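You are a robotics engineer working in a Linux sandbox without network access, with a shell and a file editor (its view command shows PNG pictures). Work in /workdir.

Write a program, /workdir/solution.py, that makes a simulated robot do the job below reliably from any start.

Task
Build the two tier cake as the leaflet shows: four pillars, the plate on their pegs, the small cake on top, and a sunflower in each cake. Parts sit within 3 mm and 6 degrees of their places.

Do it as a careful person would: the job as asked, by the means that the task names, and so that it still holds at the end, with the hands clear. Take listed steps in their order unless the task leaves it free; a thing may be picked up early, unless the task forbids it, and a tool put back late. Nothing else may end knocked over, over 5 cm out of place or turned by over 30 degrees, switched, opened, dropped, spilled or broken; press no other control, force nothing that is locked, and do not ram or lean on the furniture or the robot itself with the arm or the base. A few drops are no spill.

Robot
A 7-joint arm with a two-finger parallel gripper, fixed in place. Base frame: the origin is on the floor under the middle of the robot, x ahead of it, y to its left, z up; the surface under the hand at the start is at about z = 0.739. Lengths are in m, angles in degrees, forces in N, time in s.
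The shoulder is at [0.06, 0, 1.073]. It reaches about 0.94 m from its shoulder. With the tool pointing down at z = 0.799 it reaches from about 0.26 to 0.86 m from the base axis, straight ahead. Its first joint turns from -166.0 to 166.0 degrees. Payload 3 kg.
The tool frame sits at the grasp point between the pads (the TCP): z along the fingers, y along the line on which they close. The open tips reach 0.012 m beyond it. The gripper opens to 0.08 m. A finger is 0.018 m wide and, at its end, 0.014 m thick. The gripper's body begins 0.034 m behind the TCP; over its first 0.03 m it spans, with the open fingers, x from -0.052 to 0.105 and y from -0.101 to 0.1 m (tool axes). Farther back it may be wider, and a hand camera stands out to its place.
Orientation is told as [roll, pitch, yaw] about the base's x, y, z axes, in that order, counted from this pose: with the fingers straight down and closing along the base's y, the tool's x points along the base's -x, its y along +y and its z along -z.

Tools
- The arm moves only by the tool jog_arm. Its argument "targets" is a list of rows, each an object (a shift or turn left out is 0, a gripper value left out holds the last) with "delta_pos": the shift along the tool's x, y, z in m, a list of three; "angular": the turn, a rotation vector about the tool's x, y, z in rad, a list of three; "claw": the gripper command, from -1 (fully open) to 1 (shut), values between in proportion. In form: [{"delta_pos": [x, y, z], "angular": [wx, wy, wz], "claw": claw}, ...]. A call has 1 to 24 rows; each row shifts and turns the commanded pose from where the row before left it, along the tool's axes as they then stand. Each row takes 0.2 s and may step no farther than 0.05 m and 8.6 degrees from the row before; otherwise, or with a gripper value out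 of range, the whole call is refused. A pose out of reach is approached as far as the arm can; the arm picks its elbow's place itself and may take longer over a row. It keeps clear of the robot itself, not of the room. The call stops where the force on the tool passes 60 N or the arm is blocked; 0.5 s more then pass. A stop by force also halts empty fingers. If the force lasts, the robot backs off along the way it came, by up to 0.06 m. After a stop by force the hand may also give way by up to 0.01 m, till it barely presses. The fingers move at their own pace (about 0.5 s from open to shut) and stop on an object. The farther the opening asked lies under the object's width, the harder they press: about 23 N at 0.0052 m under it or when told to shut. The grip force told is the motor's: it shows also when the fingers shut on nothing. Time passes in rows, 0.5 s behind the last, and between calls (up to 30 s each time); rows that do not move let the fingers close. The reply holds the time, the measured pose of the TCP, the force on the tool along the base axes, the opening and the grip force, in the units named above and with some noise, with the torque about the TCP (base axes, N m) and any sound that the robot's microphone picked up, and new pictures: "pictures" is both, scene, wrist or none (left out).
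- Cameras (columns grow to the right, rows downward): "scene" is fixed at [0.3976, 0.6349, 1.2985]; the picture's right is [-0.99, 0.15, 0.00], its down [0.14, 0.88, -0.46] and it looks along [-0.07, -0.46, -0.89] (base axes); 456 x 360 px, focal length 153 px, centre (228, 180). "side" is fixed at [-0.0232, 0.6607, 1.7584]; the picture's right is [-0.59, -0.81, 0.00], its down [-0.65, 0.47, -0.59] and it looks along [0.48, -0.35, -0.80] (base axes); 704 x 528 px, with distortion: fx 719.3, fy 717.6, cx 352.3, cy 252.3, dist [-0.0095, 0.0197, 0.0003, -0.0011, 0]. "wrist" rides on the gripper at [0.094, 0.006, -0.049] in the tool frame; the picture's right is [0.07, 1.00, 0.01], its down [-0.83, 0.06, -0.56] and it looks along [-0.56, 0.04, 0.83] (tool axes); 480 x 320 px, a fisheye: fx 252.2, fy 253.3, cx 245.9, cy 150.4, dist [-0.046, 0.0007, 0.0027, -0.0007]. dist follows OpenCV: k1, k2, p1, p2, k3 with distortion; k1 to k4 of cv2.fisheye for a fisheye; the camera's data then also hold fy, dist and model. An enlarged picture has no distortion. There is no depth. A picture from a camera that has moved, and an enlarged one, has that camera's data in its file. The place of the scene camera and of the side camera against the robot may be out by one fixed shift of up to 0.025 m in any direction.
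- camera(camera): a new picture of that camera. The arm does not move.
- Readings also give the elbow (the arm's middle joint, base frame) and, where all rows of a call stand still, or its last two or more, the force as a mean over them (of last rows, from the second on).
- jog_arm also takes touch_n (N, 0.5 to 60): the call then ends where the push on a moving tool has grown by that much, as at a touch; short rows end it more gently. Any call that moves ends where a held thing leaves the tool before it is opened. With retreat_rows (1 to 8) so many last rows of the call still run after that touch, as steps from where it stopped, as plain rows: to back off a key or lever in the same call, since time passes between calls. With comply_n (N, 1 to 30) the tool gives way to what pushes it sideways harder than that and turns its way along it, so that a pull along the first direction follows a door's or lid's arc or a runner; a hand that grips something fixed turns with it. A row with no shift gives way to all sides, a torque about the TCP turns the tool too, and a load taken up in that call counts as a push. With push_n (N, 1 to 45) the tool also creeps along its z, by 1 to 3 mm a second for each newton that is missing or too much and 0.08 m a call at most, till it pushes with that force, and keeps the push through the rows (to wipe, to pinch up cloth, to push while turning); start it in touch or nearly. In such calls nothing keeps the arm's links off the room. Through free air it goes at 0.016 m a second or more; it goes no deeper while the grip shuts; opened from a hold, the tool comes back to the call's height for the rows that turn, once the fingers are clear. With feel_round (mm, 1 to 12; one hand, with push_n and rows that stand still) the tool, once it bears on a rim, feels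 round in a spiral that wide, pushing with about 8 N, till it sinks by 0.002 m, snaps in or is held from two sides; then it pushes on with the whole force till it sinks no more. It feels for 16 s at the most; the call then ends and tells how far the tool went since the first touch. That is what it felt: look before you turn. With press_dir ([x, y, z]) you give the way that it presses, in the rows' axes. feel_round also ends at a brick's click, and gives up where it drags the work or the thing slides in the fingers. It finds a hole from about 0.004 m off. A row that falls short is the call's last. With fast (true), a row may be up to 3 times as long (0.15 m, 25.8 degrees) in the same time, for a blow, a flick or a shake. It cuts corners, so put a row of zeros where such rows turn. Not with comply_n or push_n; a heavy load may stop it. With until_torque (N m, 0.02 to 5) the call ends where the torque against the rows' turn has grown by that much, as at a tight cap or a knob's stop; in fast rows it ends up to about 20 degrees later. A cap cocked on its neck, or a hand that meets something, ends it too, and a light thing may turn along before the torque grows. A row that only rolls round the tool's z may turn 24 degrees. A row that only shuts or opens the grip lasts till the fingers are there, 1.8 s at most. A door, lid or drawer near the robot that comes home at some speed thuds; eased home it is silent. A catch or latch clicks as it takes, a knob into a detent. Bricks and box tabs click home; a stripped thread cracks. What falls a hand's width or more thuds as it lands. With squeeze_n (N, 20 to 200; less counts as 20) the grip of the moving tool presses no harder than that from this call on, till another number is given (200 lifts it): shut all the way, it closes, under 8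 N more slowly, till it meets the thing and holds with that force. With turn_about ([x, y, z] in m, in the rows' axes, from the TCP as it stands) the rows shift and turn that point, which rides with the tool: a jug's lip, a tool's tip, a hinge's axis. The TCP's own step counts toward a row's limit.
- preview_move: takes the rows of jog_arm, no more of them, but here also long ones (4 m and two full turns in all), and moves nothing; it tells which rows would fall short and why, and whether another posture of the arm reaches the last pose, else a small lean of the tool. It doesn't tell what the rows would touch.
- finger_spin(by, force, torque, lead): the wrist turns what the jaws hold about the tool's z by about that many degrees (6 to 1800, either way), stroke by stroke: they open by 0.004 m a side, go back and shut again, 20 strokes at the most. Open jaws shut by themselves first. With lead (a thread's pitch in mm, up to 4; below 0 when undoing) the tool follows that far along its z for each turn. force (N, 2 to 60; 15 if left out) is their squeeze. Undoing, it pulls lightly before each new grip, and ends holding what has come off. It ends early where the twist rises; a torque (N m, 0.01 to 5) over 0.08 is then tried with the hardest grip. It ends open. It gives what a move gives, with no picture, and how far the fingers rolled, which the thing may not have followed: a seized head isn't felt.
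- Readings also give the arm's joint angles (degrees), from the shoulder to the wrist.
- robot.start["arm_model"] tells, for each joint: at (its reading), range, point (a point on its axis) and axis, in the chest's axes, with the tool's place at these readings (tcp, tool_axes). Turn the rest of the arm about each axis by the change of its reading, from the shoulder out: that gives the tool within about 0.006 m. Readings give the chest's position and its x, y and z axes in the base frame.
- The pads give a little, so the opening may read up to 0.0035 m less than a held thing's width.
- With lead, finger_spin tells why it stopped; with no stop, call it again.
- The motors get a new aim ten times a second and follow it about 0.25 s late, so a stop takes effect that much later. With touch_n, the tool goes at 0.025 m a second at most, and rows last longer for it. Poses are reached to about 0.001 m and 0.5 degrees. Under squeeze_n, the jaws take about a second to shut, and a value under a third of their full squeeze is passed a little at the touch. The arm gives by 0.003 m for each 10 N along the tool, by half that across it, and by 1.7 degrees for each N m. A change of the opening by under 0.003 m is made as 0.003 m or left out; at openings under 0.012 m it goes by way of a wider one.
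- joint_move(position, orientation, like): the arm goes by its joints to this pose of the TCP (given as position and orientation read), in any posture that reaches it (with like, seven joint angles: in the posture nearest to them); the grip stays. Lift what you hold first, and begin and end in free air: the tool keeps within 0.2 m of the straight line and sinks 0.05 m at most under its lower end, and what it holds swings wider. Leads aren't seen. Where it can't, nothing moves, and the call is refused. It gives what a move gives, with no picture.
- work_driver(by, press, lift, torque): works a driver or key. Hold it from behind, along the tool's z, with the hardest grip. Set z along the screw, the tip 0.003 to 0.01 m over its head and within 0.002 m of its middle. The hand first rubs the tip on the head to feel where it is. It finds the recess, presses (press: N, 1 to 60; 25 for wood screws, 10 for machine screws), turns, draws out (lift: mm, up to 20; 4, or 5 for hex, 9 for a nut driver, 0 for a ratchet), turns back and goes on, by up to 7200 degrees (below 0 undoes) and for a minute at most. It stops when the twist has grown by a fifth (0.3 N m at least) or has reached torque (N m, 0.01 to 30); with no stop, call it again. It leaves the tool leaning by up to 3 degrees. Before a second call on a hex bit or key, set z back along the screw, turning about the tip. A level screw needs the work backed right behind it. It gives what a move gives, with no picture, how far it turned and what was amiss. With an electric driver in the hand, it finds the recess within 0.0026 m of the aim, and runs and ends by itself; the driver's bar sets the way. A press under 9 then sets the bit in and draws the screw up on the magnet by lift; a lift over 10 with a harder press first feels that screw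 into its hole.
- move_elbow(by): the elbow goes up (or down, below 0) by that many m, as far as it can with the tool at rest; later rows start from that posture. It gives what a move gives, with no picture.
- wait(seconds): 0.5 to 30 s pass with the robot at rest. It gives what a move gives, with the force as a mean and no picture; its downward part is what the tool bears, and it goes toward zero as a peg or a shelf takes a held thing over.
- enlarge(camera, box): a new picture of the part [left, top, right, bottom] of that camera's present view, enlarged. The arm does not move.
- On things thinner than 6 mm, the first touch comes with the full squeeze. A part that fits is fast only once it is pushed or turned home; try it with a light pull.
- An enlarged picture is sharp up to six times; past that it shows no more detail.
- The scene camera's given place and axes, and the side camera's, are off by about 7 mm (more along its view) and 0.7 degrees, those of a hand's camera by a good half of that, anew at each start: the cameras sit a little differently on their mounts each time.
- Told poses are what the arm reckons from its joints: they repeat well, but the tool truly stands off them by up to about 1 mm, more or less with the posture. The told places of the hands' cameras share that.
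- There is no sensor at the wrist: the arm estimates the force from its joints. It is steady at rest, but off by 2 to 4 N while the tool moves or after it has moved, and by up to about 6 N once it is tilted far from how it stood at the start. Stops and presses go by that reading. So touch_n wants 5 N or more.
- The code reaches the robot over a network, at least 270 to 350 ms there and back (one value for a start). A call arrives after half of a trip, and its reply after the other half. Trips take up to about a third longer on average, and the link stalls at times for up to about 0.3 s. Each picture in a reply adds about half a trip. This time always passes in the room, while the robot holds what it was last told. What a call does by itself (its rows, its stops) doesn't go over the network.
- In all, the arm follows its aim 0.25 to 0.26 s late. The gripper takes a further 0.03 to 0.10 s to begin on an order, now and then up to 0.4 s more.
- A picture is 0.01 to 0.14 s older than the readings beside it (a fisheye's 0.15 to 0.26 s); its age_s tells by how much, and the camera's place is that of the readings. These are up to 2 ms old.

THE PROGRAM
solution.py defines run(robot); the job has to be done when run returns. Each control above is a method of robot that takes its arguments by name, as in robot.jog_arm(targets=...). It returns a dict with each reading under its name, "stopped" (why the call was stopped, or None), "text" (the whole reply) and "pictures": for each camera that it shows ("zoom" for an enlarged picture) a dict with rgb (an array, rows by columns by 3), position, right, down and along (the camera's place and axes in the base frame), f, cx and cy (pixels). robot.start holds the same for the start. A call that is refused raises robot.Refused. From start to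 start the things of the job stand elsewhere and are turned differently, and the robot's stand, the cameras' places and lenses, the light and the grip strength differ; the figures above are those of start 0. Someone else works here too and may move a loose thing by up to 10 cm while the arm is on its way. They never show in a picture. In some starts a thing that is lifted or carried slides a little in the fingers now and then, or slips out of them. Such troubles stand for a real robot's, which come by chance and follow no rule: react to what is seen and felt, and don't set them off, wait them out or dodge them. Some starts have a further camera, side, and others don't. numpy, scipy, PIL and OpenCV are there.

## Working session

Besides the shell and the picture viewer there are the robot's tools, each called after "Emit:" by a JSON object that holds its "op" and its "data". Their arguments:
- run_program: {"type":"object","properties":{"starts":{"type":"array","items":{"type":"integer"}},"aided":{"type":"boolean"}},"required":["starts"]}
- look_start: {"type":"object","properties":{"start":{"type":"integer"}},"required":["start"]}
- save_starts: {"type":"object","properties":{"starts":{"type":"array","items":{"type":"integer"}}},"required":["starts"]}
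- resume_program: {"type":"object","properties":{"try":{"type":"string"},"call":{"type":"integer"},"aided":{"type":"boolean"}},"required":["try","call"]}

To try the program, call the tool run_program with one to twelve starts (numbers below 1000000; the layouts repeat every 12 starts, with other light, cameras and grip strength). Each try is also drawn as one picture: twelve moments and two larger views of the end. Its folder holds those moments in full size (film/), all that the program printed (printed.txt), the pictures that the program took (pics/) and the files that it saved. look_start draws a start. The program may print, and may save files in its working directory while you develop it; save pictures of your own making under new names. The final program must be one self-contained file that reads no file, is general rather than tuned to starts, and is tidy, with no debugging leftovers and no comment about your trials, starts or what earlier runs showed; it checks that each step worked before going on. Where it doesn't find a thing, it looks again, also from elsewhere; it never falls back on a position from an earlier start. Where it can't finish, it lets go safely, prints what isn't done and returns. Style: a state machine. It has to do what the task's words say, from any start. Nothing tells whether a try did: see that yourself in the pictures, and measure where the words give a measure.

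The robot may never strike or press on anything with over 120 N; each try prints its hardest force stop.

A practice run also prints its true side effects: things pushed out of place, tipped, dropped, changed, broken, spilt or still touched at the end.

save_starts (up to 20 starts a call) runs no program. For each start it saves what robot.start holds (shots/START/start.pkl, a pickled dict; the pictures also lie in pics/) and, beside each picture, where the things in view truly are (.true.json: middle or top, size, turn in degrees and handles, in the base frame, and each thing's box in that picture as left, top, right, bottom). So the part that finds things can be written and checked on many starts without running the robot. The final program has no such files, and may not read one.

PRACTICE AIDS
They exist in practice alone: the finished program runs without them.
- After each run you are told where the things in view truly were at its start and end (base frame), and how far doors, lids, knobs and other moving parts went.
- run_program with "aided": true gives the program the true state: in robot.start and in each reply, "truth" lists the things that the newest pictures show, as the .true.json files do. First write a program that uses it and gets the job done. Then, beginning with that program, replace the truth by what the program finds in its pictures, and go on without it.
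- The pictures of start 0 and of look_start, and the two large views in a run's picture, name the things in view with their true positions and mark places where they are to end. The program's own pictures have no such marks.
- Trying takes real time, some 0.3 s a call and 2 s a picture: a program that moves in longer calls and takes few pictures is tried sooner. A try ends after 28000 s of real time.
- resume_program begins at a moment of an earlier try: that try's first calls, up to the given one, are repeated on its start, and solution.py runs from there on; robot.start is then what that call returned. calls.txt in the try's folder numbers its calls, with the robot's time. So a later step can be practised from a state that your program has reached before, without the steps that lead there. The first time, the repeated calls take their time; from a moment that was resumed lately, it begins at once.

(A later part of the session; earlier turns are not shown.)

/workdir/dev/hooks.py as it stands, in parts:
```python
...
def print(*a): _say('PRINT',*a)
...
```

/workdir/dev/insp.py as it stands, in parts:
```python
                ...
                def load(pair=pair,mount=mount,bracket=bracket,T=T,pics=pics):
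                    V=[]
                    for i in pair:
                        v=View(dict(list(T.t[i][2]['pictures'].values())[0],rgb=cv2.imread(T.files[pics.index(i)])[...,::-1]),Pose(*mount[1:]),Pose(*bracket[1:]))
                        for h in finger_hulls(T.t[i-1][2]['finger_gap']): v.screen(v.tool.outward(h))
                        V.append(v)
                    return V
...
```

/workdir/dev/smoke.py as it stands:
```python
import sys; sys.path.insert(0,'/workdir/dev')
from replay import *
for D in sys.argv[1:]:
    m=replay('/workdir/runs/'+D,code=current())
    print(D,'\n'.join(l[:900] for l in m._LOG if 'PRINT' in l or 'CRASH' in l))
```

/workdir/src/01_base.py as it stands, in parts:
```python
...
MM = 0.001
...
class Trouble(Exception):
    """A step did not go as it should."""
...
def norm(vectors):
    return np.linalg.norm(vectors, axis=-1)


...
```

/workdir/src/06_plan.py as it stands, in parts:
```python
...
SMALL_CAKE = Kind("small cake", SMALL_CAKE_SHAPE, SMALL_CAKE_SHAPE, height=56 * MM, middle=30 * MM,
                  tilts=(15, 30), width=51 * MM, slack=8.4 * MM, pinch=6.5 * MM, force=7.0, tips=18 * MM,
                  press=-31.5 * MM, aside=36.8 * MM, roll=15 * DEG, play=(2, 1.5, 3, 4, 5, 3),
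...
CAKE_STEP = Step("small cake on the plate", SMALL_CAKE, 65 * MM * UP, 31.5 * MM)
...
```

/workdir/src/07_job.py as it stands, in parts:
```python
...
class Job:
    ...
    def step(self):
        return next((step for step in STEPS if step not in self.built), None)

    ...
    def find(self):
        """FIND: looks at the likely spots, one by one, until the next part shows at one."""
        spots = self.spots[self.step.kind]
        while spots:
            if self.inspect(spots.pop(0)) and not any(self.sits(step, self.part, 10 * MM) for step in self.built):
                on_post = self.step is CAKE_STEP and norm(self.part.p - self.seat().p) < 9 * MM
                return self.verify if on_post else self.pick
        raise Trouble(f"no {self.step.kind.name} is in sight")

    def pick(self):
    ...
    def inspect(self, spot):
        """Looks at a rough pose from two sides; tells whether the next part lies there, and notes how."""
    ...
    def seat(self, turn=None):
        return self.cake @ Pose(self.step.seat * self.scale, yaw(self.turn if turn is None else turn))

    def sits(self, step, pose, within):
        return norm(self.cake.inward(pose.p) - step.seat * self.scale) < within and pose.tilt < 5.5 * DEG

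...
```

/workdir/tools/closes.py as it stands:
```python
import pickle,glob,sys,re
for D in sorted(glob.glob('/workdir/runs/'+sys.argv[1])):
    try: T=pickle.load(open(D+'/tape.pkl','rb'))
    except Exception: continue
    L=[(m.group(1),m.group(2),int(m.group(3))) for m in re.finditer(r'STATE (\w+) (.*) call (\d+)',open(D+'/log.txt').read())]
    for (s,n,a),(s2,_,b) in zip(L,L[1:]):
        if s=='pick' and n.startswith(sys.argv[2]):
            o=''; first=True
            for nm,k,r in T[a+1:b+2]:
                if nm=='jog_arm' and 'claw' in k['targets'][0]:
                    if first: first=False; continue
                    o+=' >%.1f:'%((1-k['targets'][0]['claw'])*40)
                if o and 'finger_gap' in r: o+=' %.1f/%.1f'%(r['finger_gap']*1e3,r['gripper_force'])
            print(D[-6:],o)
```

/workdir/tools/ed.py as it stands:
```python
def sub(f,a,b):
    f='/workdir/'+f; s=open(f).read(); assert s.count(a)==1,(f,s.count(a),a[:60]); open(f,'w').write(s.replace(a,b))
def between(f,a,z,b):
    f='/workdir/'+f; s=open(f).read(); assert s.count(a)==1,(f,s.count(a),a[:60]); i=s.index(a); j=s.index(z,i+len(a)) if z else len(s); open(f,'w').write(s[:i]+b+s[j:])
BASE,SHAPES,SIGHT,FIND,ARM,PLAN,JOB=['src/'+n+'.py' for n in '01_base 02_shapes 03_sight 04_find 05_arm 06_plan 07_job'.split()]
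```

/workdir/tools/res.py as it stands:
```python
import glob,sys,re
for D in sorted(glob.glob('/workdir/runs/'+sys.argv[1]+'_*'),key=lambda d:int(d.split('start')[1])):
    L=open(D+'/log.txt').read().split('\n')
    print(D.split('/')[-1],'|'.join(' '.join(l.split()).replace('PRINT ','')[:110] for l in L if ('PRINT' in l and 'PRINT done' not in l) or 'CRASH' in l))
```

Emit:
{"op": "run_program", "data": {"starts": [100,101,102,103,104,105,106,107,108,109,110,111], "aided": true}}

```text
start 100: the program ran to its end; ended at 801 s after 447 calls; force stops 0; side effects: none; picture: runs/056_start100/film.png
truly, at the start (base frame, m): large lemon ring cake middle [0.343, 0.462, 0.779], turned -9.0 degrees; white cake pillar middle [0.063, 0.554, 0.786], turned -100.0 degrees; white cake pillar middle [0.102, 0.587, 0.786], turned -93.0 degrees; white cake pillar middle [0.142, 0.62, 0.786], turned -42.0 degrees; white cake pillar middle [0.181, 0.653, 0.786], turned 56.0 degrees; sunflower pick middle [-0.078, 0.668, 0.757], turned 119.0 degrees; white separator plate middle [0.629, 0.292, 0.75], turned -54.0 degrees; red velvet top tier middle [0.505, 0.143, 0.788], turned -24.0 degrees; sunflower pick middle [0.096, 0.822, 0.757], turned 95.0 degrees; pillar block middle [0.122, 0.603, 0.751], turned -50.0 degrees; flower block middle [0.101, 0.717, 0.76], turned 130.0 degrees
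truly, at the end (base frame, m): large lemon ring cake middle [0.342, 0.462, 0.779], turned -9.0 degrees; white cake pillar middle [0.393, 0.498, 0.842], turned -140.0 degrees; white cake pillar middle [0.307, 0.512, 0.842], turned -116.0 degrees; white cake pillar middle [0.378, 0.412, 0.842], turned -83.0 degrees; white cake pillar middle [0.292, 0.426, 0.842], turned 47.0 degrees; sunflower pick middle [0.342, 0.462, 0.818], turned 88.0 degrees; white separator plate middle [0.343, 0.462, 0.901], turned -9.0 degrees; red velvet top tier middle [0.344, 0.461, 0.917], turned 9.0 degrees; sunflower pick middle [0.343, 0.462, 0.937], turned -79.0 degrees

start 101: the program ran to its end; ended at 746 s after 444 calls; force stops 0; side effects: none; picture: runs/056_start101/film.png
truly, at the start (base frame, m): large lemon ring cake middle [0.56, 0.161, 0.785], turned -82.0 degrees; white cake pillar middle [0.422, 0.411, 0.792], turned -175.0 degrees; white cake pillar middle [0.47, 0.39, 0.792], turned 141.0 degrees; white cake pillar middle [0.518, 0.369, 0.792], turned -17.0 degrees; white cake pillar middle [0.566, 0.348, 0.792], turned 94.0 degrees; sunflower pick middle [0.484, 0.63, 0.763], turned -163.0 degrees; white separator plate middle [0.608, -0.203, 0.756], turned 174.0 degrees; red velvet top tier middle [0.374, -0.219, 0.795], turned -65.0 degrees; sunflower pick middle [0.686, 0.495, 0.763], turned 14.0 degrees; pillar block middle [0.494, 0.38, 0.757], turned -114.0 degrees
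truly, at the end (base frame, m): large lemon ring cake middle [0.56, 0.161, 0.785], turned -82.0 degrees; white cake pillar middle [0.599, 0.211, 0.849], turned 161.0 degrees; white cake pillar middle [0.511, 0.199, 0.849], turned 119.0 degrees; white cake pillar middle [0.61, 0.123, 0.849], turned -54.0 degrees; white cake pillar middle [0.523, 0.111, 0.849], turned -48.0 degrees; sunflower pick middle [0.56, 0.161, 0.825], turned 159.0 degrees; white separator plate middle [0.561, 0.161, 0.91], turned -172.0 degrees; red velvet top tier middle [0.561, 0.16, 0.926], turned 0.0 degrees; sunflower pick middle [0.561, 0.162, 0.947], turned -52.0 degrees

start 102: the program ran to its end; ended at 778 s after 447 calls; force stops 0; side effects: none; picture: runs/056_start102/film.png
truly, at the start (base frame, m): large lemon ring cake middle [0.436, 0.236, 0.782], turned -172.0 degrees; white cake pillar middle [0.415, 0.485, 0.789], turned -175.0 degrees; white cake pillar middle [0.467, 0.491, 0.789], turned 3.0 degrees; white cake pillar middle [0.519, 0.497, 0.789], turned 46.0 degrees; white cake pillar middle [0.571, 0.502, 0.789], turned 15.0 degrees; sunflower pick middle [0.4, 0.672, 0.76], turned 160.0 degrees; white separator plate middle [0.549, -0.029, 0.753], turned 33.0 degrees; red velvet top tier middle [0.396, -0.114, 0.792], turned 161.0 degrees; sunflower pick middle [0.594, 0.671, 0.754], turned -124.0 degrees; pillar block middle [0.493, 0.494, 0.753], turned -84.0 degrees; round riser middle [0.382, -0.126, 0.749], turned -103.0 degrees
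truly, at the end (base frame, m): large lemon ring cake middle [0.436, 0.236, 0.782], turned -172.0 degrees; white cake pillar middle [0.474, 0.286, 0.846], turned 162.0 degrees; white cake pillar middle [0.386, 0.274, 0.846], turned -6.0 degrees; white cake pillar middle [0.486, 0.198, 0.846], turned 23.0 degrees; white cake pillar middle [0.398, 0.186, 0.846], turned -7.0 degrees; sunflower pick middle [0.436, 0.236, 0.822], turned 139.0 degrees; white separator plate middle [0.436, 0.236, 0.907], turned -82.0 degrees; red velvet top tier middle [0.437, 0.235, 0.923], turned -155.0 degrees; sunflower pick middle [0.436, 0.236, 0.944], turned 87.0 degrees

start 103: the program ran to its end; ended at 794 s after 459 calls; force stops 0; side effects: none; picture: runs/056_start103/film.png
truly, at the start (base frame, m): large lemon ring cake middle [0.566, -0.35, 0.788], turned -128.0 degrees; white cake pillar middle [0.647, -0.092, 0.795], turned -64.0 degrees; white cake pillar middle [0.686, -0.131, 0.795], turned 144.0 degrees; white cake pillar middle [0.725, -0.169, 0.795], turned 120.0 degrees; white cake pillar middle [0.764, -0.208, 0.795], turned 52.0 degrees; sunflower pick middle [0.812, 0.024, 0.765], turned 152.0 degrees; white separator plate middle [0.369, -0.57, 0.758], turned -139.0 degrees; red velvet top tier middle [0.23, -0.453, 0.796], turned -80.0 degrees; sunflower pick middle [0.942, -0.121, 0.765], turned 17.0 degrees
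truly, at the end (base frame, m): large lemon ring cake middle [0.566, -0.35, 0.788], turned -128.0 degrees; white cake pillar middle [0.631, -0.342, 0.855], turned -87.0 degrees; white cake pillar middle [0.558, -0.284, 0.855], turned 121.0 degrees; white cake pillar middle [0.573, -0.415, 0.855], turned 97.0 degrees; white cake pillar middle [0.5, -0.357, 0.855], turned 37.0 degrees; sunflower pick middle [0.566, -0.35, 0.83], turned 107.0 degrees; white separator plate middle [0.565, -0.349, 0.919], turned -129.0 degrees; red velvet top tier middle [0.565, -0.347, 0.936], turned -43.0 degrees; sunflower pick middle [0.566, -0.349, 0.958], turned 158.0 degrees

start 104: the program ran to its end; ended at 1665 s after 967 calls; force stops 0; side effects: none; picture: runs/056_start104/film.png
truly, at the start (base frame, m): large lemon ring cake middle [0.514, 0.272, 0.792], turned -135.0 degrees; white cake pillar middle [0.294, 0.403, 0.799], turned -131.0 degrees; white cake pillar middle [0.333, 0.436, 0.799], turned 141.0 degrees; white cake pillar middle [0.373, 0.469, 0.799], turned 125.0 degrees; white cake pillar middle [0.412, 0.502, 0.799], turned 166.0 degrees; sunflower pick middle [0.171, 0.545, 0.775], turned 42.0 degrees; white separator plate middle [0.792, 0.125, 0.764], turned -57.0 degrees; red velvet top tier middle [0.598, 0.046, 0.802], turned 180.0 degrees; sunflower pick middle [0.494, 0.665, 0.771], turned -103.0 degrees; flower block middle [0.197, 0.519, 0.764], turned -19.0 degrees; pillar block middle [0.353, 0.453, 0.764], turned -50.0 degrees
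truly, at the end (base frame, m): large lemon ring cake middle [0.514, 0.272, 0.792], turned -135.0 degrees; white cake pillar middle [0.576, 0.272, 0.855], turned -161.0 degrees; white cake pillar middle [0.514, 0.334, 0.855], turned 107.0 degrees; white cake pillar middle [0.514, 0.211, 0.855], turned 94.0 degrees; white cake pillar middle [0.452, 0.273, 0.855], turned 150.0 degrees; sunflower pick middle [0.515, 0.272, 0.832], turned -13.0 degrees; white separator plate middle [0.514, 0.273, 0.916], turned -46.0 degrees; red velvet top tier middle [0.514, 0.274, 0.931], turned -167.0 degrees; sunflower pick middle [0.494, 0.665, 0.771], turned -103.0 degrees

start 105: the program ran to its end; ended at 893 s after 525 calls; force stops 0; side effects: none; picture: runs/056_start105/film.png
truly, at the start (base frame, m): large lemon ring cake middle [0.595, 0.141, 0.784], turned -98.0 degrees; white cake pillar middle [0.393, 0.366, 0.79], turned -67.0 degrees; white cake pillar middle [0.443, 0.359, 0.79], turned -132.0 degrees; white cake pillar middle [0.494, 0.352, 0.79], turned 30.0 degrees; white cake pillar middle [0.544, 0.344, 0.79], turned -17.0 degrees; sunflower pick middle [0.376, 0.478, 0.762], turned -104.0 degrees; white separator plate middle [0.636, -0.137, 0.755], turned -81.0 degrees; red velvet top tier middle [0.447, -0.283, 0.794], turned -56.0 degrees; sunflower pick middle [0.695, 0.581, 0.762], turned -8.0 degrees; pillar block middle [0.468, 0.355, 0.756], turned -98.0 degrees; flower block middle [0.571, 0.465, 0.756], turned -80.0 degrees
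truly, at the end (base frame, m): large lemon ring cake middle [0.595, 0.141, 0.784], turned -98.0 degrees; white cake pillar middle [0.643, 0.178, 0.846], turned -90.0 degrees; white cake pillar middle [0.557, 0.189, 0.846], turned -154.0 degrees; white cake pillar middle [0.631, 0.092, 0.846], turned -7.0 degrees; white cake pillar middle [0.546, 0.104, 0.846], turned -40.0 degrees; sunflower pick middle [0.595, 0.14, 0.823], turned -139.0 degrees; white separator plate middle [0.594, 0.141, 0.906], turned -8.0 degrees; red velvet top tier middle [0.594, 0.142, 0.921], turned -10.0 degrees; sunflower pick middle [0.594, 0.141, 0.941], turned -20.0 degrees

start 106: the program ran to its end; ended at 788 s after 455 calls; force stops 0; side effects: none; picture: runs/056_start106/film.png
truly, at the start (base frame, m): large lemon ring cake middle [0.577, 0.217, 0.786], turned -110.0 degrees; white cake pillar middle [0.467, 0.437, 0.793], turned 42.0 degrees; white cake pillar middle [0.52, 0.439, 0.793], turned 103.0 degrees; white cake pillar middle [0.574, 0.441, 0.793], turned 85.0 degrees; white cake pillar middle [0.627, 0.443, 0.793], turned -151.0 degrees; sunflower pick middle [0.481, 0.674, 0.764], turned 177.0 degrees; white separator plate middle [0.608, -0.086, 0.757], turned 100.0 degrees; red velvet top tier middle [0.42, -0.135, 0.794], turned 103.0 degrees; sunflower pick middle [0.693, 0.633, 0.764], turned 162.0 degrees
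truly, at the end (base frame, m): large lemon ring cake middle [0.577, 0.217, 0.786], turned -110.0 degrees; white cake pillar middle [0.634, 0.244, 0.851], turned 22.0 degrees; white cake pillar middle [0.55, 0.275, 0.851], turned 83.0 degrees; white cake pillar middle [0.603, 0.159, 0.851], turned 48.0 degrees; white cake pillar middle [0.519, 0.191, 0.851], turned -172.0 degrees; sunflower pick middle [0.577, 0.218, 0.827], turned 174.0 degrees; white separator plate middle [0.576, 0.218, 0.914], turned 160.0 degrees; red velvet top tier middle [0.575, 0.219, 0.93], turned 153.0 degrees; sunflower pick middle [0.576, 0.218, 0.951], turned -24.0 degrees

start 107: the program ran to its end; ended at 1495 s after 857 calls; force stops 0; side effects: none; picture: runs/056_start107/film.png
truly, at the start (base frame, m): large lemon ring cake middle [0.525, 0.382, 0.791], turned 50.0 degrees; white cake pillar middle [0.334, 0.538, 0.798], turned -14.0 degrees; white cake pillar middle [0.372, 0.577, 0.798], turned 149.0 degrees; white cake pillar middle [0.41, 0.616, 0.798], turned 171.0 degrees; white cake pillar middle [0.448, 0.655, 0.798], turned -81.0 degrees; sunflower pick middle [0.19, 0.596, 0.773], turned 93.0 degrees; white separator plate middle [0.808, 0.196, 0.761], turned -56.0 degrees; red velvet top tier middle [0.682, 0.059, 0.799], turned -51.0 degrees; sunflower pick middle [0.363, 0.776, 0.768], turned 156.0 degrees
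truly, at the end (base frame, m): large lemon ring cake middle [0.525, 0.382, 0.791], turned 50.0 degrees; white cake pillar middle [0.59, 0.388, 0.858], turned -48.0 degrees; white cake pillar middle [0.519, 0.447, 0.858], turned 138.0 degrees; white cake pillar middle [0.53, 0.317, 0.858], turned 149.0 degrees; white cake pillar middle [0.46, 0.376, 0.858], turned -87.0 degrees; sunflower pick middle [0.525, 0.383, 0.833], turned 55.0 degrees; white separator plate middle [0.525, 0.383, 0.921], turned -40.0 degrees; red velvet top tier middle [0.683, 0.109, 0.771], turned 117.0 degrees; sunflower pick middle [0.363, 0.776, 0.768], turned 156.0 degrees

start 108: the program ran to its end; ended at 944 s after 528 calls; force stops 0; side effects: none; picture: runs/056_start108/film.png
truly, at the start (base frame, m): large lemon ring cake middle [0.454, 0.202, 0.789], turned -96.0 degrees; white cake pillar middle [0.306, 0.417, 0.796], turned 109.0 degrees; white cake pillar middle [0.358, 0.433, 0.796], turned -37.0 degrees; white cake pillar middle [0.41, 0.448, 0.796], turned -4.0 degrees; white cake pillar middle [0.462, 0.464, 0.796], turned 155.0 degrees; sunflower pick middle [0.585, 0.542, 0.766], turned 171.0 degrees; white separator plate middle [0.575, -0.087, 0.759], turned -82.0 degrees; red velvet top tier middle [0.386, -0.138, 0.797], turned 104.0 degrees; sunflower pick middle [0.571, 0.72, 0.766], turned -130.0 degrees; pillar block middle [0.384, 0.441, 0.759], turned -73.0 degrees
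truly, at the end (base frame, m): large lemon ring cake middle [0.454, 0.202, 0.789], turned -96.0 degrees; white cake pillar middle [0.505, 0.242, 0.855], turned 72.0 degrees; white cake pillar middle [0.413, 0.252, 0.855], turned -58.0 degrees; white cake pillar middle [0.495, 0.151, 0.855], turned -24.0 degrees; white cake pillar middle [0.403, 0.161, 0.855], turned 130.0 degrees; sunflower pick middle [0.454, 0.202, 0.83], turned -158.0 degrees; white separator plate middle [0.454, 0.201, 0.919], turned -96.0 degrees; red velvet top tier middle [0.454, 0.2, 0.935], turned 137.0 degrees; sunflower pick middle [0.454, 0.201, 0.957], turned 43.0 degrees

start 109: the program ran to its end; ended at 1670 s after 976 calls; force stops 0; side effects: none; picture: runs/056_start109/film.png
truly, at the start (base frame, m): large lemon ring cake middle [0.258, 0.486, 0.792], turned -120.0 degrees; white cake pillar middle [0.016, 0.559, 0.799], turned 161.0 degrees; white cake pillar middle [0.043, 0.603, 0.799], turned -120.0 degrees; white cake pillar middle [0.071, 0.647, 0.799], turned 130.0 degrees; white cake pillar middle [0.098, 0.691, 0.799], turned 61.0 degrees; sunflower pick middle [-0.081, 0.785, 0.771], turned 35.0 degrees; white separator plate middle [0.593, 0.377, 0.764], turned -36.0 degrees; red velvet top tier middle [0.416, 0.163, 0.801], turned 147.0 degrees; sunflower pick middle [0.218, 0.854, 0.771], turned 47.0 degrees; pillar block middle [0.057, 0.625, 0.764], turned -32.0 degrees; flower block middle [0.022, 0.752, 0.764], turned -30.0 degrees
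truly, at the end (base frame, m): large lemon ring cake middle [0.258, 0.487, 0.792], turned -120.0 degrees; white cake pillar middle [0.243, 0.546, 0.855], turned 146.0 degrees; white cake pillar middle [0.199, 0.471, 0.855], turned -134.0 degrees; white cake pillar middle [0.319, 0.503, 0.855], turned 101.0 degrees; white cake pillar middle [0.274, 0.427, 0.855], turned 136.0 degrees; sunflower pick middle [0.258, 0.487, 0.832], turned 32.0 degrees; white separator plate middle [0.258, 0.486, 0.915], turned -30.0 degrees; red velvet top tier middle [0.26, 0.485, 0.931], turned 179.0 degrees; sunflower pick middle [0.218, 0.854, 0.771], turned 47.0 degrees

start 110: the program ran to its end; ended at 775 s after 435 calls; force stops 0; side effects: none; picture: runs/056_start110/film.png
truly, at the start (base frame, m): large lemon ring cake middle [0.326, 0.396, 0.785], turned -67.0 degrees; white cake pillar middle [0.163, 0.547, 0.792], turned 34.0 degrees; white cake pillar middle [0.21, 0.573, 0.792], turned -147.0 degrees; white cake pillar middle [0.256, 0.6, 0.792], turned -168.0 degrees; white cake pillar middle [0.303, 0.626, 0.792], turned 162.0 degrees; sunflower pick middle [-0.034, 0.696, 0.762], turned 100.0 degrees; white separator plate middle [0.664, 0.132, 0.755], turned -113.0 degrees; red velvet top tier middle [0.47, 0.007, 0.793], turned -146.0 degrees; sunflower pick middle [0.07, 0.779, 0.762], turned 13.0 degrees; leaflet middle [0.716, 0.464, 0.867], turned -51.0 degrees
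truly, at the end (base frame, m): large lemon ring cake middle [0.326, 0.396, 0.785], turned -67.0 degrees; white cake pillar middle [0.35, 0.456, 0.85], turned 14.0 degrees; white cake pillar middle [0.266, 0.42, 0.85], turned -169.0 degrees; white cake pillar middle [0.386, 0.372, 0.85], turned 170.0 degrees; white cake pillar middle [0.302, 0.337, 0.85], turned 140.0 degrees; sunflower pick middle [0.326, 0.396, 0.825], turned 62.0 degrees; white separator plate middle [0.326, 0.396, 0.913], turned -67.0 degrees; red velvet top tier middle [0.327, 0.395, 0.929], turned -112.0 degrees; sunflower pick middle [0.327, 0.396, 0.95], turned -21.0 degrees

start 111: the program ran to its end; ended at 902 s after 526 calls; force stops 0; side effects: none; picture: runs/056_start111/film.png
truly, at the start (base frame, m): large lemon ring cake middle [0.509, 0.147, 0.794], turned -76.0 degrees; white cake pillar middle [0.459, 0.395, 0.801], turned 86.0 degrees; white cake pillar middle [0.512, 0.399, 0.801], turned 40.0 degrees; white cake pillar middle [0.564, 0.404, 0.801], turned -35.0 degrees; white cake pillar middle [0.617, 0.408, 0.801], turned -79.0 degrees; sunflower pick middle [0.422, 0.501, 0.772], turned 175.0 degrees; white separator plate middle [0.621, -0.211, 0.765], turned 88.0 degrees; red velvet top tier middle [0.422, -0.186, 0.804], turned 169.0 degrees; sunflower pick middle [0.691, 0.61, 0.772], turned -104.0 degrees; pillar block middle [0.538, 0.401, 0.765], turned -85.0 degrees
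truly, at the end (base frame, m): large lemon ring cake middle [0.509, 0.147, 0.794], turned -76.0 degrees; white cake pillar middle [0.542, 0.202, 0.859], turned 70.0 degrees; white cake pillar middle [0.455, 0.18, 0.859], turned 25.0 degrees; white cake pillar middle [0.564, 0.114, 0.859], turned -65.0 degrees; white cake pillar middle [0.476, 0.092, 0.859], turned -92.0 degrees; sunflower pick middle [0.509, 0.147, 0.835], turned -122.0 degrees; white separator plate middle [0.509, 0.147, 0.921], turned 104.0 degrees; red velvet top tier middle [0.509, 0.146, 0.938], turned -141.0 degrees; sunflower pick middle [0.509, 0.148, 0.958], turned 48.0 degrees
```

```bash
cd /workdir && python tools/res.py 056 | cut -c1-250; grep -l 'leant on' runs/056*/log.txt
```

```text
056_start100 800.5 the cake is built
056_start101 746.1 the cake is built
056_start102 777.9 the cake is built
056_start103 793.5 the cake is built
056_start104 661.7 insert: the small cake is not in the hand as it was|744.6 the top of the large cake does not show as it should|775.8 find: no small cake is in sight|865.0 the top of the large cake does not show as it should|910.0 find: no small ca
056_start105 704.3 pick: the fingers did not meet the sunflower|893.2 the cake is built
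056_start106 787.5 the cake is built
056_start107 676.8 carry: the arm was stopped: stopped in row 24: the held thing left the tool; the commanded pose is now t|779.9 find: no small cake is in sight|886.2 find: no small cake is in sight|980.6 find: no small cake is in sight|1078.9 find:
056_start108 182.7 pick: the arm was stopped: stopped in row 9: the held thing left the tool; the commanded pose is now the|943.4 the cake is built
056_start109 653.3 insert: the small cake is not in the hand as it was|776.0 find: no small cake is in sight|917.3 find: no small cake is in sight|1036.5 find: no small cake is in sight|1159.5 find: no small cake is in sight|1290.4 find: no small cak
056_start110 775.2 the cake is built
056_start111 564.6 pick: the arm was stopped: stopped in row 6: the held thing left the tool; the commanded pose is now the|902.2 the cake is built
```

```bash
cd /workdir && python tools/closes.py '056_*' small | cut -c1-150; for r in 104 109; do tools/lg 056_start$r 'STATE carry small' 'PRINT find' | grep 'STATE\|held\|true red\|PRINT\|SPOTS small\|dented\|inspect\|locate\|TOUCH\|t7\|squeeze' | cut -c1-170; done
```

```text
art100  >43.4: 47.0/11.7 43.8/7.5 43.8/6.8 43.5/6.7 43.5/6.4 43.5/6.2
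art101  >44.2: 45.6/10.9 44.4/5.3 44.4/5.2 >41.0: 42.4/10.4 42.4/10.7 42.4/9.8 42.4/10.0
art102  >44.4: 45.1/4.8 41.1/20.4 45.1/3.7 45.1/3.8 >41.2: 42.2/7.3 42.2/6.8 42.5/7.7 42.5/7.6
art103  >46.7: 48.4/8.1 48.4/7.4 48.4/7.9 48.4/7.4
art104  >43.6: 45.9/12.9 44.5/6.2 44.2/5.7 44.2/4.5 44.2/5.6
art105  >43.0: 44.8/11.5 44.0/4.2 44.0/4.8 >39.8: 41.6/8.4 41.6/8.7 41.6/8.7 41.6/8.3
art106  >45.2: 50.2/13.3 48.9/12.2 48.7/11.4 48.5/10.4 48.5/10.8
art107  >46.5: 49.0/15.2 47.0/6.0 47.3/4.3 47.4/4.5 >43.3: 44.4/8.5 44.4/9.0 44.4/8.9 44.3/9.1
art108  >46.3: 48.6/9.4 47.8/6.4 47.5/6.4 47.5/6.6 47.5/6.0 47.5/6.0
art109  >43.4: 44.9/15.3 44.1/6.2 44.1/6.4 43.9/6.3 43.9/6.2
art110  >45.6: 47.5/13.7 46.0/4.8 46.0/5.1 >42.4: 43.9/9.5 43.7/7.7 43.8/7.8 43.8/8.2
art111  >45.1: 49.1/11.0 48.6/9.9 48.4/9.4 48.4/9.5 48.4/9.2
 621.9 STATE carry small cake on the plate call 361 |0.0442 5.6
 623.2 held [ 0.81 29.76 33.45] axis [ 0.88 10.91] tcp in part [ 1.3 -36.25 27.66] err 0.31 fit118 sq 0.148 q 0.81 5/6
 630.1 true red velvet top tier [0.524 0.304 1.054] yaw -170.0 tilt 2 [1.023 1.084]
 631.5 true red velvet top tier [0.514 0.322 1.053] yaw -169.0 tilt 2 [1.022 1.084] |0.0442 4.8
 632.8 fit119 locate_cake q 0.96 p [515.26 271.87 839.5 ] tilt [-0. 0.] hd -0.2 78.4:0.96/136 4.25:0.94/77 3.9:0.71/33 moved [0.58 0.14 0. ]
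 635.6 true red velvet top tier [0.515 0.273 1.003] yaw -169.0 tilt 3 [0.972 1.034] |0.0442 5.0
 637.0 held [ 0.89 29.33 33.92] axis [ 0.55 12.25] tcp in part [ 0.83 -36.58 27.35] err 0.31 fit125 sq 0.149 q 0.88 5/6
 637.0 STATE insert small cake on the plate call 371
 639.5 true red velvet top tier [0.515 0.273 0.971] yaw -170.0 tilt 2 [0.94 1.001] |0.0442 5.3
 640.9 held [ 0.8 29.51 33.66] axis [ 1.14 12.03] tcp in part [ 0.91 -36.6 27.19] err 0.31 fit131 sq 0.148 q 0.89 5/6
 643.7 true red velvet top tier [0.515 0.272 0.962] yaw -170.0 tilt 2 [0.931 0.993]
 645.7 true red velvet top tier [0.515 0.273 0.957] yaw -168.0 tilt 7 [0.92 0.995] |0.0442 0.1
 647.0 true red velvet top tier [0.514 0.274 0.931] yaw -167.0 tilt 0 [0.904 0.959] |0.0442 0.0
 654.5 #382 2 t7 [0.5335 0.2411 0.9617] [12.0 1.2 29.0] F [1.1 1.4 0.4] gap 0.0442 0.1 |0.0442 0.1 |0.0442 0.0 |0.0442 0.1
 661.7 PRINT insert: the small cake is not in the hand as it was
 661.7 STATE recover small cake on the plate call 386 |0.0442 0.0 |0.0442 0.0
 666.0 #389 3 {'squeeze_n': 20} [0.5334 0.2412 0.9616] [12.0 1.2 29.0] F [1.1 1.5 0.5] gap 0.058 0.1 |0.058 0.1
 670.0 STATE sweep small cake on the plate call 391
 740.9 fit157 locate_cake q 0.19 p [467.35 246.3 839.5 ] tilt [-0. -0.] hd -14.8 78.4:0.17/145 4.25:0.20/68 3.9:0.15/33 moved [1.96 2.05 0. ]
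 744.6 fit159 locate_cake q 0.48 p [514.32 272.23 839.5 ] tilt [-0. -0.] hd -0.6 78.4:0.67/191 4.25:0.12/136 3.9:0.74/33 moved [ 0.01 0.01 -0. ]
 744.6 PRINT the top of the large cake does not show as it should
 744.6 SPOTS small cake [[515 272 935] [579 333 776]]
 744.6 STATE find small cake on the plate call 443
 767.2 fit160 inspect q 0.88 p [514.95 274.14 903.01] tilt [-0.04 -0.22] hd -0.0 72.7:0.95/235 57.3:0.77/187 moved [ 0.13 2.17 -31.82]
 767.2 fit161 inspect q 0.88 p [514.94 274.14 903.01] tilt [-0.03 -0.2 ] hd 3.0 72.7:0.95/237 57.3:0.77/189 moved [-0.01 -0. -0. ]
 775.8 fit162 inspect q 0.09 p [583.66 341.89 729.98] tilt [-2.2 -7.07] hd -0.9 72.7:0.02/255 57.3:0.17/195 moved [ 4.66 8.89 -46.5 ]
 775.8 fit163 inspect q 0.10 p [582.06 342.95 731.38] tilt [ -4.14 -13.1 ] hd 29.0 72.7:0.01/265 57.3:0.22/181 moved [-1.59 1.06 1.4 ]
 775.8 dented q 0.10 p [582.06 342.95 731.38] tilt [ -4.14 -13.1 ] hd 29.0 72.7:0.01/265 57.3:0.22/181
 775.8 fit182 inspect q 0.20 p [576.49 302.83 790.55] tilt [-30.93 -46.31] hd -0.9 72.7:0.10/236 57.3:0.32/188 moved [ -2.51 -37.79 13.06]
 775.8 fit183 inspect q 0.22 p [575.88 302.6 793.74] tilt [-29.34 -48.73] hd 0.8 72.7:0.10/226 57.3:0.36/188 moved [-0.61 -0.23 3.18]
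 775.8 dented q 0.22 p [575.88 302.6 793.74] tilt [-29.34 -48.73] hd 0.8 72.7:0.10/226 57.3:0.36/188
 775.8 PRINT find: no small cake is in sight
 618.8 STATE carry small cake on the plate call 363 |0.0439 6.2
 620.1 held [ -0.89 -28.45 34.4 ] axis [ 3.02 -13. ] tcp in part [-7.68 35.5 27.66] err 0.27 fit116 sq 0.134 q 0.90 4/6
 627.0 true red velvet top tier [0.335 0.453 1.004] yaw 171.0 tilt 2 [0.973 1.035]
 628.6 true red velvet top tier [0.308 0.488 1.004] yaw 174.0 tilt 3 [0.972 1.036]
 631.6 fit118 locate_cake q 0.97 p [258.78 487.77 839.32] tilt [0.01 0. ] hd 104.9 78.4:0.94/131 4.25:0.95/102 3.9:0.00/0 moved [0.22 0.76 0.01]
 634.2 true red velvet top tier [0.259 0.487 1.003] yaw 174.0 tilt 3 [0.971 1.035] |0.0439 6.7
 635.5 held [ -0.66 -29.02 34.51] axis [ 1.98 -12.27] tcp in part [-7.22 35.83 28.11] err 0.26 fit124 sq 0.147 q 0.93 5/6
 635.5 STATE insert small cake on the plate call 374
 637.9 true red velvet top tier [0.258 0.487 0.971] yaw 174.0 tilt 1 [0.941 1.0] |0.0439 6.4
 639.2 held [ -1.05 -29.29 34.32] axis [ 3.54 -12.66] tcp in part [-7.78 36.14 27.61] err 0.26 fit129 sq 0.133 q 0.91 4/6
 642.1 true red velvet top tier [0.258 0.488 0.962] yaw 175.0 tilt 3 [0.931 0.994]
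 645.0 true red velvet top tier [0.26 0.485 0.931] yaw 179.0 tilt 0 [0.904 0.959]
 646.2 #381 2 t7 [0.2285 0.5067 0.9611] [-13.2 3.4 58.2] F [0.2 -0.4 -1.2] gap 0.0442 0.1 |0.0442 0.1 |0.0442 0.1 |0.0442 0.1
 653.3 PRINT insert: the small cake is not in the hand as it was
 653.3 STATE recover small cake on the plate call 385 |0.0442 0.0 |0.0442 0.0
 657.6 #388 3 {'squeeze_n': 20} [0.2286 0.5067 0.9611] [-13.2 3.4 58.2] F [0.3 -0.4 -1.3] gap 0.0582 0.0 |0.0582 0.1
 661.5 STATE sweep small cake on the plate call 390
 729.8 fit156 locate_cake q 0.21 p [214.79 443. 839.29] tilt [-0. -0.] hd 93.5 78.4:0.28/113 4.25:0.13/90 3.9:0.11/33 moved [-0.62 0.43 0. ]
 733.5 fit158 locate_cake q 0.53 p [259.09 486.9 839.3 ] tilt [ 0. -0.] hd 131.7 78.4:0.74/186 4.25:0.17/136 3.9:0.66/33 moved [ 0.01 -0.02 0. ]
 733.5 SPOTS small cake [[259 487 934] [297 561 777] [210 612 747]]
 733.5 STATE find small cake on the plate call 441
 755.7 fit159 inspect q 0.79 p [260.87 485.61 905.44] tilt [ 0.4 -1.71] hd -0.1 72.7:0.78/250 57.3:0.79/190 moved [ 1.88 -1.53 -28.92]
 755.7 fit160 inspect q 0.91 p [260.51 486.43 902.29] tilt [-0.12 0. ] hd 18.4 72.7:0.97/250 57.3:0.80/190 moved [-0.36 0.82 -3.15]
 764.3 fit161 inspect q 0.08 p [276.29 536.83 820.63] tilt [-24.52 -5.09] hd -0.3 72.7:0.08/256 57.3:0.09/186 moved [-20.71 -24.17 43.88]
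 764.3 fit162 inspect q 0.11 p [274.74 536.85 817.29] tilt [-23.19 -5.95] hd 9.8 72.7:0.11/255 57.3:0.09/187 moved [-1.55 0.02 -3.34]
 764.3 dented q 0.11 p [274.74 536.85 817.29] tilt [-23.19 -5.95] hd 9.8 72.7:0.11/255 57.3:0.09/187
 764.3 fit181 inspect q 0.22 p [279.8 535.28 813.16] tilt [ 33.93 -31.1 ] hd 1.3 72.7:0.19/295 57.3:0.27/173 moved [-17.2 -33.31 35.42]
 764.3 fit182 inspect q 0.21 p [281.17 536.02 810.16] tilt [ 30.45 -33.58] hd 28.4 72.7:0.21/304 57.3:0.19/174 moved [ 1.37 0.74 -3. ]
 764.3 dented q 0.21 p [281.17 536.02 810.16] tilt [ 30.45 -33.58] hd 28.4 72.7:0.21/304 57.3:0.19/174
 776.0 fit201 inspect q 0.14 p [204.17 608.89 778.88] tilt [-6.53 -2.2 ] hd 0.9 72.7:0.05/270 57.3:0.25/191 moved [-5.83 -3.11 32.13]
 776.0 fit202 inspect q 0.13 p [204.48 609.49 780.99] tilt [-3.4 -3.53] hd 0.8 72.7:0.06/275 57.3:0.23/190 moved [0.3 0.61 2.11]
 776.0 dented q 0.13 p [204.48 609.49 780.99] tilt [-3.4 -3.53] hd 0.8 72.7:0.06/275 57.3:0.23/190
 776.0 fit221 inspect q 0.17 p [235.33 612.45 758.76] tilt [-13.9 -20.83] hd -0.4 72.7:0.05/267 57.3:0.33/193 moved [25.33 -7.14 11.01]
 776.0 fit222 inspect q 0.16 p [233.66 613.03 759.36] tilt [-12. -18.54] hd 13.1 72.7:0.05/270 57.3:0.32/193 moved [-1.66 0.58 0.61]
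 776.0 dented q 0.16 p [233.66 613.03 759.36] tilt [-12. -18.54] hd 13.1 72.7:0.05/270 57.3:0.32/193
 776.0 PRINT find: no small cake is in sight
```

```bash
cd /workdir && tools/lg 056_start107 'STATE carry small' 'PRINT find' | grep -v ' w$' | awk 'NR<22 || /STATE|true red|SPOTS small|inspect|dented/' | cut -c1-170
```

```text
 665.8 STATE carry small cake on the plate call 389 |0.0443 9.1
 667.2 held [-1.14 28.89 35.41] axis [ 1.04 12.1 ] tcp in part [-14.14 -31.32 27.44] err 0.34 fit119 sq 0.187 q 0.83 5/6
 674.0 #393 24 [0.586 0.2985 1.0142] [12.9 0.4 27.7] F [-1.7 0.4 -0.5] gap 0.0437 0.0 LEFT r24
 674.0 true red velvet top tier [0.585 0.315 0.936] yaw -23.0 tilt 32 [0.857 1.015] |0.0437 0.0
 675.4 true red velvet top tier [0.683 0.109 0.771] yaw 117.0 tilt 180 [0.741 0.8] |0.0437 0.0
 676.8 PRINT carry: the arm was stopped: LEFT r24
 676.8 STATE recover small cake on the plate call 395 |0.0437 0.1 |0.0437 0.1
 681.1 #398 3 {'squeeze_n': 20} [0.5861 0.2984 1.0141] [13.0 0.5 27.7] F [-0.2 -1.2 0.4] gap 0.0617 0.1 |0.0617 0.0
 685.1 #400 9 [0.5939 0.2841 1.0826] [13.0 0.5 27.7] F [0.7 1.4 1.4] gap 0.0617 0.1
 685.1 STATE sweep small cake on the plate call 400
 689.0 #401 15 [0.3969 -0.0939 1.1214] [-0.1 0.0 -15.6] F [-0.6 0.8 1.8] gap 0.0617 0.0 |0.0617 0.1
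 692.9 #404 6 [0.4094 0.0165 1.1223] [-0.1 0.0 2.5] F [0.1 2.2 -0.4] gap 0.0617 0.0 |0.0617 0.0
 696.8 #407 6 [0.3864 0.1254 1.1218] [0.2 -0.3 21.0] F [-0.6 2.7 1.3] gap 0.0617 0.1 |0.0617 0.1
 700.8 #410 6 [0.3298 0.2225 1.1218] [0.1 0.1 39.6] F [-0.5 0.2 1.3] gap 0.0617 0.0 |0.0617 0.0
 704.7 #413 6 [0.2472 0.2959 1.122] [0.1 0.1 57.5] F [1.2 1.5 1.1] gap 0.0617 0.1 |0.0617 0.0
 708.6 #416 6 [0.1447 0.3406 1.1213] [-0.3 -0.4 75.7] F [1.1 1.7 -1.5] gap 0.0617 0.1
 710.2 #417 join 0 [0.1447 0.3409 1.1211] [-0.3 -0.3 75.7] F [0.9 0.5 0.8] gap 0.0617 0.0 |0.0617 0.0
 714.3 #420 6 [0.0338 0.348 1.1212] [0.1 0.0 94.3] F [-0.3 1.5 0.8] gap 0.0617 0.0 |0.0617 0.0
 718.6 #423 8 [0.0175 0.5495 1.1222] [0.1 0.0 94.3] F [1.5 1.2 -0.7] gap 0.0617 0.1
 720.2 #424 join 0 [0.0177 0.5493 1.1224] [0.1 0.0 94.3] F [1.6 1.2 -0.8] gap 0.0617 0.0 |0.0617 0.1
 757.1 SPOTS small cake [[570 331 986]]
 757.1 STATE find small cake on the plate call 449
 779.9 fit122 inspect q 0.07 p [602.07 322.88 995.1 ] tilt [ 1.45 -15.37] hd -0.1 72.7:0.06/271 57.3:0.10/186 moved [32.02 -7.38 9.02]
 779.9 fit123 inspect q 0.09 p [602.99 324.4 993.97] tilt [ 7.56 -16.4 ] hd 14.7 72.7:0.06/278 57.3:0.12/186 moved [ 0.91 1.52 -1.13]
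 779.9 dented q 0.09 p [602.99 324.4 993.97] tilt [ 7.56 -16.4 ] hd 14.7 72.7:0.06/278 57.3:0.12/186
 779.9 fit142 inspect q 0.12 p [ 565.48 333.04 1007.18] tilt [42.21 17.27] hd -0.6 72.7:0.09/258 57.3:0.17/183 moved [-4.57 -5.3 20.04]
 779.9 fit143 inspect q 0.13 p [ 565.5 334.24 1006.72] tilt [43.14 18.12] hd 1.8 72.7:0.11/258 57.3:0.17/183 moved [ 0.02 1.2 -0.46]
 779.9 dented q 0.13 p [ 565.5 334.24 1006.72] tilt [43.14 18.12] hd 1.8 72.7:0.11/258 57.3:0.17/183
```

```bash
cd /workdir && python - <<'P'
import glob,re,pickle,numpy as np
for D in sorted(glob.glob('runs/0[2-5]*/log.txt')):
    st=None;last=None;t0=None
    for l in open(D):
        m=re.match(r'\s*([\d.]+) STATE (\w+) (.*) call',l)
        if m: st=m.group(2,3)
        m=re.match(r'\s*([\d.]+)\s+#(\d+) (\w+) (\d+) (\{.*?\})? *\[([-\d., ]+)\].* gap ([\d.]+) ([\d.]+) ?(.*)',l)
        if m and st:
            t,f=float(m[1]),float(m[8]); z=float(m[6].split(',')[2])
            if 'squeeze' in (m[5] or ''): last=None;t0=t;z0=z;moved=False;continue
            if m[3]!='wait' and t0 and not moved: moved=True; t0=tl
            if last and last>2 and f<.5 and moved and 'small cake on' in st[1]: print(D.split('/')[1],st[0],'#'+m[2],m[3],m[4],'F',last,'dt %.0f dz %.0f'%(t-t0,(z-z0)*1e3),m[9][:18])
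            last=f;tl=t
P
grep -c 'STATE carry small' runs/0[3-5]*/log.txt | grep -vc ':0'; grep 'STATE pick\|PRINT pick' runs/056_start111/log.txt | tail -5 | cut -c1-100
```

```text
60
 541.3 STATE pick plate on the pillars call 318
 564.6 PRINT pick: the arm was stopped: stopped in row 6: the held thing left the tool; the commande
 666.1 STATE pick plate on the pillars call 391
 739.9 STATE pick small cake on the plate call 436
 815.4 STATE pick sunflower in the small cake call 482Traceback (most recent call last):
  File "<stdin>", line 12, in <module>
TypeError: unsupported operand type(s) for -: 'float' and 'NoneType'
```

```bash
cd /workdir && cat > tools/losses.py <<'P'
import glob,re,sys
for D in sorted(glob.glob(f'runs/{sys.argv[1]}/log.txt')):
    st=None;last=None;t0=None;moved=False
    for l in open(D):
        m=re.match(r'\s*([\d.]+) STATE (\w+) (.*) call',l)
        if m: st=m.group(2,3)
        m=re.match(r'\s*([\d.]+)\s+#(\d+) (\w+) (\d+) (\{.*?\})? *\[([-\d., ]+)\].* gap ([\d.]+) ([\d.]+) ?(.*)',l)
        if m and st:
            t,f=float(m[1]),float(m[8]); z=float(m[6].split(',')[2])
            if 'squeeze' in (m[5] or ''): last=None;t0=tl=t;z0=z;moved=False;continue
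            if m[3]!='wait' and t0 and not moved: moved=True; t0=tl
            if last and last>2 and f<.5 and moved and sys.argv[2] in st[1]: print(D.split('/')[1],st[0],st[1][:9],'#'+m[2],m[3],m[4],'F',last,'dt %.0f dz %.0f'%(t-t0,(z-z0)*1e3),m[9][:18])
            last=f;tl=t
P
python tools/losses.py '0[2-5]*' 'small cake on'; python - <<'P'
import pickle,numpy as np
T=pickle.load(open('/workdir/runs/056_start107/tape.pkl','rb'))
print(np.round([r['delta_pos'] for r in T[393][1]['targets']],3)[::2].tolist()); print(T[393][2]['text'])
P
```

```text
040_start83 pick small cak #363 jog_ 9 F 7.4 dt 2 dz 39 stopped in row 8: 
050_start89 pick small cak #529 jog_ 8 F 25.1 dt 4 dz 51   j-38,9
050_start89 carry small cak #805 jog_ 24 F 33.2 dt 14 dz 292  ['heard: thud'] j
056_start104 insert small cak #376 jog_ 4 F 4.8 dt 26 dz 159 stopped in row 4: 
056_start107 carry small cak #393 jog_ 24 F 9.1 dt 11 dz 215 stopped in row 24:
056_start109 insert small cak #380 jog_ 3 F 3.8 dt 29 dz 160   j68,6
[[0.0, 0.002, -0.007], [0.0, 0.005, -0.02], [0.0, 0.005, -0.02], [0.0, 0.005, -0.02], [0.001, 0.01, -0.011], [0.003, 0.02, 0.005], [0.002, 0.02, 0.005], [0.002, 0.02, 0.005], [0.002, 0.02, 0.005], [0.002, 0.02, 0.005], [0.002, 0.02, 0.005], [0.002, 0.02, 0.005]]
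clock: 674.0
position: [0.586, 0.2985, 1.0142]
orientation: [12.9, 0.4, 27.7]
wrist_force: [-1.7, 0.4, -0.5]
moment: [-0.13, -0.03, 0.0]
finger_gap: 0.0437
gripper_force: 0.0
joint angles: [20.6, 13.4, 6.1, 110.0, 13.6, 58.1, -8.4]
elbow: [0.1999, 0.062, 1.3611]
joints allow a turn about the tool's z of: [130.0, -200.0]
chest position: [0.0001, -0.0001, 1.073]
chest axes: [[1.0, 0.0001, 0.0001], [-0.0001, 1.0, 0.0], [-0.0001, 0.0, 1.0]]
stopped in row 24: the held thing left the tool; the commanded pose is now the measured one
```

```bash
cd /workdir && python tools/losses.py '0[2-5]*' '' | grep -v 'small cak ' | sed 's/stopped in//' | cut -c1-100; python tools/slides.py 2>/dev/null | tail -3 | cut -c1-200; ls -d runs/0[2-5]*/ | wc -l; grep -l 'the cake is built' runs/0[2-5]*/log.txt | wc -l
```

```text
040_start69 carry sunflower #101 jog_ 24 F 6.7 dt 9 dz 137  row 15:
040_start73 insert sunflower #444 jog_ 10 F 2.8 dt 33 dz 186  row 10:
040_start74 carry sunflower #99 jog_ 24 F 3.2 dt 7 dz 138  row 7: 
040_start74 carry sunflower #179 jog_ 24 F 16.3 dt 11 dz 139   j74,-5
040_start83 carry sunflower #481 jog_ 24 F 3.1 dt 8 dz 235  row 10:
040_start85 insert sunflower #114 jog_ 24 F 4.6 dt 30 dz 84  row 15:
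040_start86 carry sunflower #425 jog_ 13 F 4.1 dt 12 dz 264  row 5: 
046_start60 set_down sunflower #101 jog_ 24 F 24.7 dt 12 dz 310  row 13:
050_start92 carry sunflower #420 jog_ 24 F 3.8 dt 8 dz 255  row 13:
050_start98 carry sunflower #425 jog_ 24 F 4.2 dt 11 dz 263   j72,-1
056_start108 pick sunflower #99 jog_ 9 F 4.3 dt 3 dz 51  row 9: 
056_start111 pick plate on  #329 jog_ 9 F 18.2 dt 2 dz 28  row 6: 
{}
132
45
```

```bash
cd /workdir && python - <<'P'
exec(open('tools/ed.py').read())
between(JOB,"        spots = self.spots[self.step.kind]\n","        raise Trouble(f\"no {self",'''        spots = self.spots[self.step.kind]
        filled = [step for step in self.built if step.kind is self.step.kind]
        while spots:
            if self.inspect(spots.pop(0)) and not any(self.sits(step, self.part, 10 * MM) for step in filled):
                on_post = self.step is CAKE_STEP and norm(self.part.p - self.seat().p) < 9 * MM
                return self.verify if on_post else self.pick
''')
sub(PLAN,"force=7.0","force=8.5")
P
grep -A14 'STATE insert sunflower' runs/040_start85/log.txt | head -0; for r in 040_start85 040_start73; do grep 'PRINT\|STATE pick\|true sunf' runs/$r/log.txt | grep -B2 -A4 'PRINT insert' | cut -c1-130; done; ./mk; python dev/smoke.py 040_start78 | tail -1
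```

```text
 188.1     true sunflower pick [0.259, 0.488, 0.867] yaw 33.0 tilt 1 [0.841, 0.893]
 194.7     true sunflower pick [0.258, 0.487, 0.832] yaw 31.0 tilt 0 [0.807, 0.857]
 198.6 PRINT insert: the sunflower is not in the hand as it was
 277.1 PRINT the top of the large cake does not show as it should
 294.8 STATE pick sunflower in the large cake call 175
 316.4     true sunflower pick [0.259, 0.487, 0.882] yaw 31.0 tilt 0 [0.857, 0.908]
 321.0     true sunflower pick [0.258, 0.488, 0.908] yaw 45.0 tilt 0 [0.882, 0.933]
 762.1 PRINT the cake is built
```

```bash
cd /workdir && python - <<'P'
exec(open('tools/ed.py').read())
sub(JOB,'''                on_post = self.step is CAKE_STEP and norm(self.part.p - self.seat().p) < 9 * MM
                return self.verify if on_post else self.pick
''','''                self.turn = self.part.heading - self.cake.heading
                fell_home = self.sits(self.step, self.part, (9 if self.step is CAKE_STEP else 2) * MM)
                return self.verify if fell_home else self.pick
''')
P
./mk; python dev/smoke.py 040_start78 | tail -1
```

```text
 762.1 PRINT the cake is built
```

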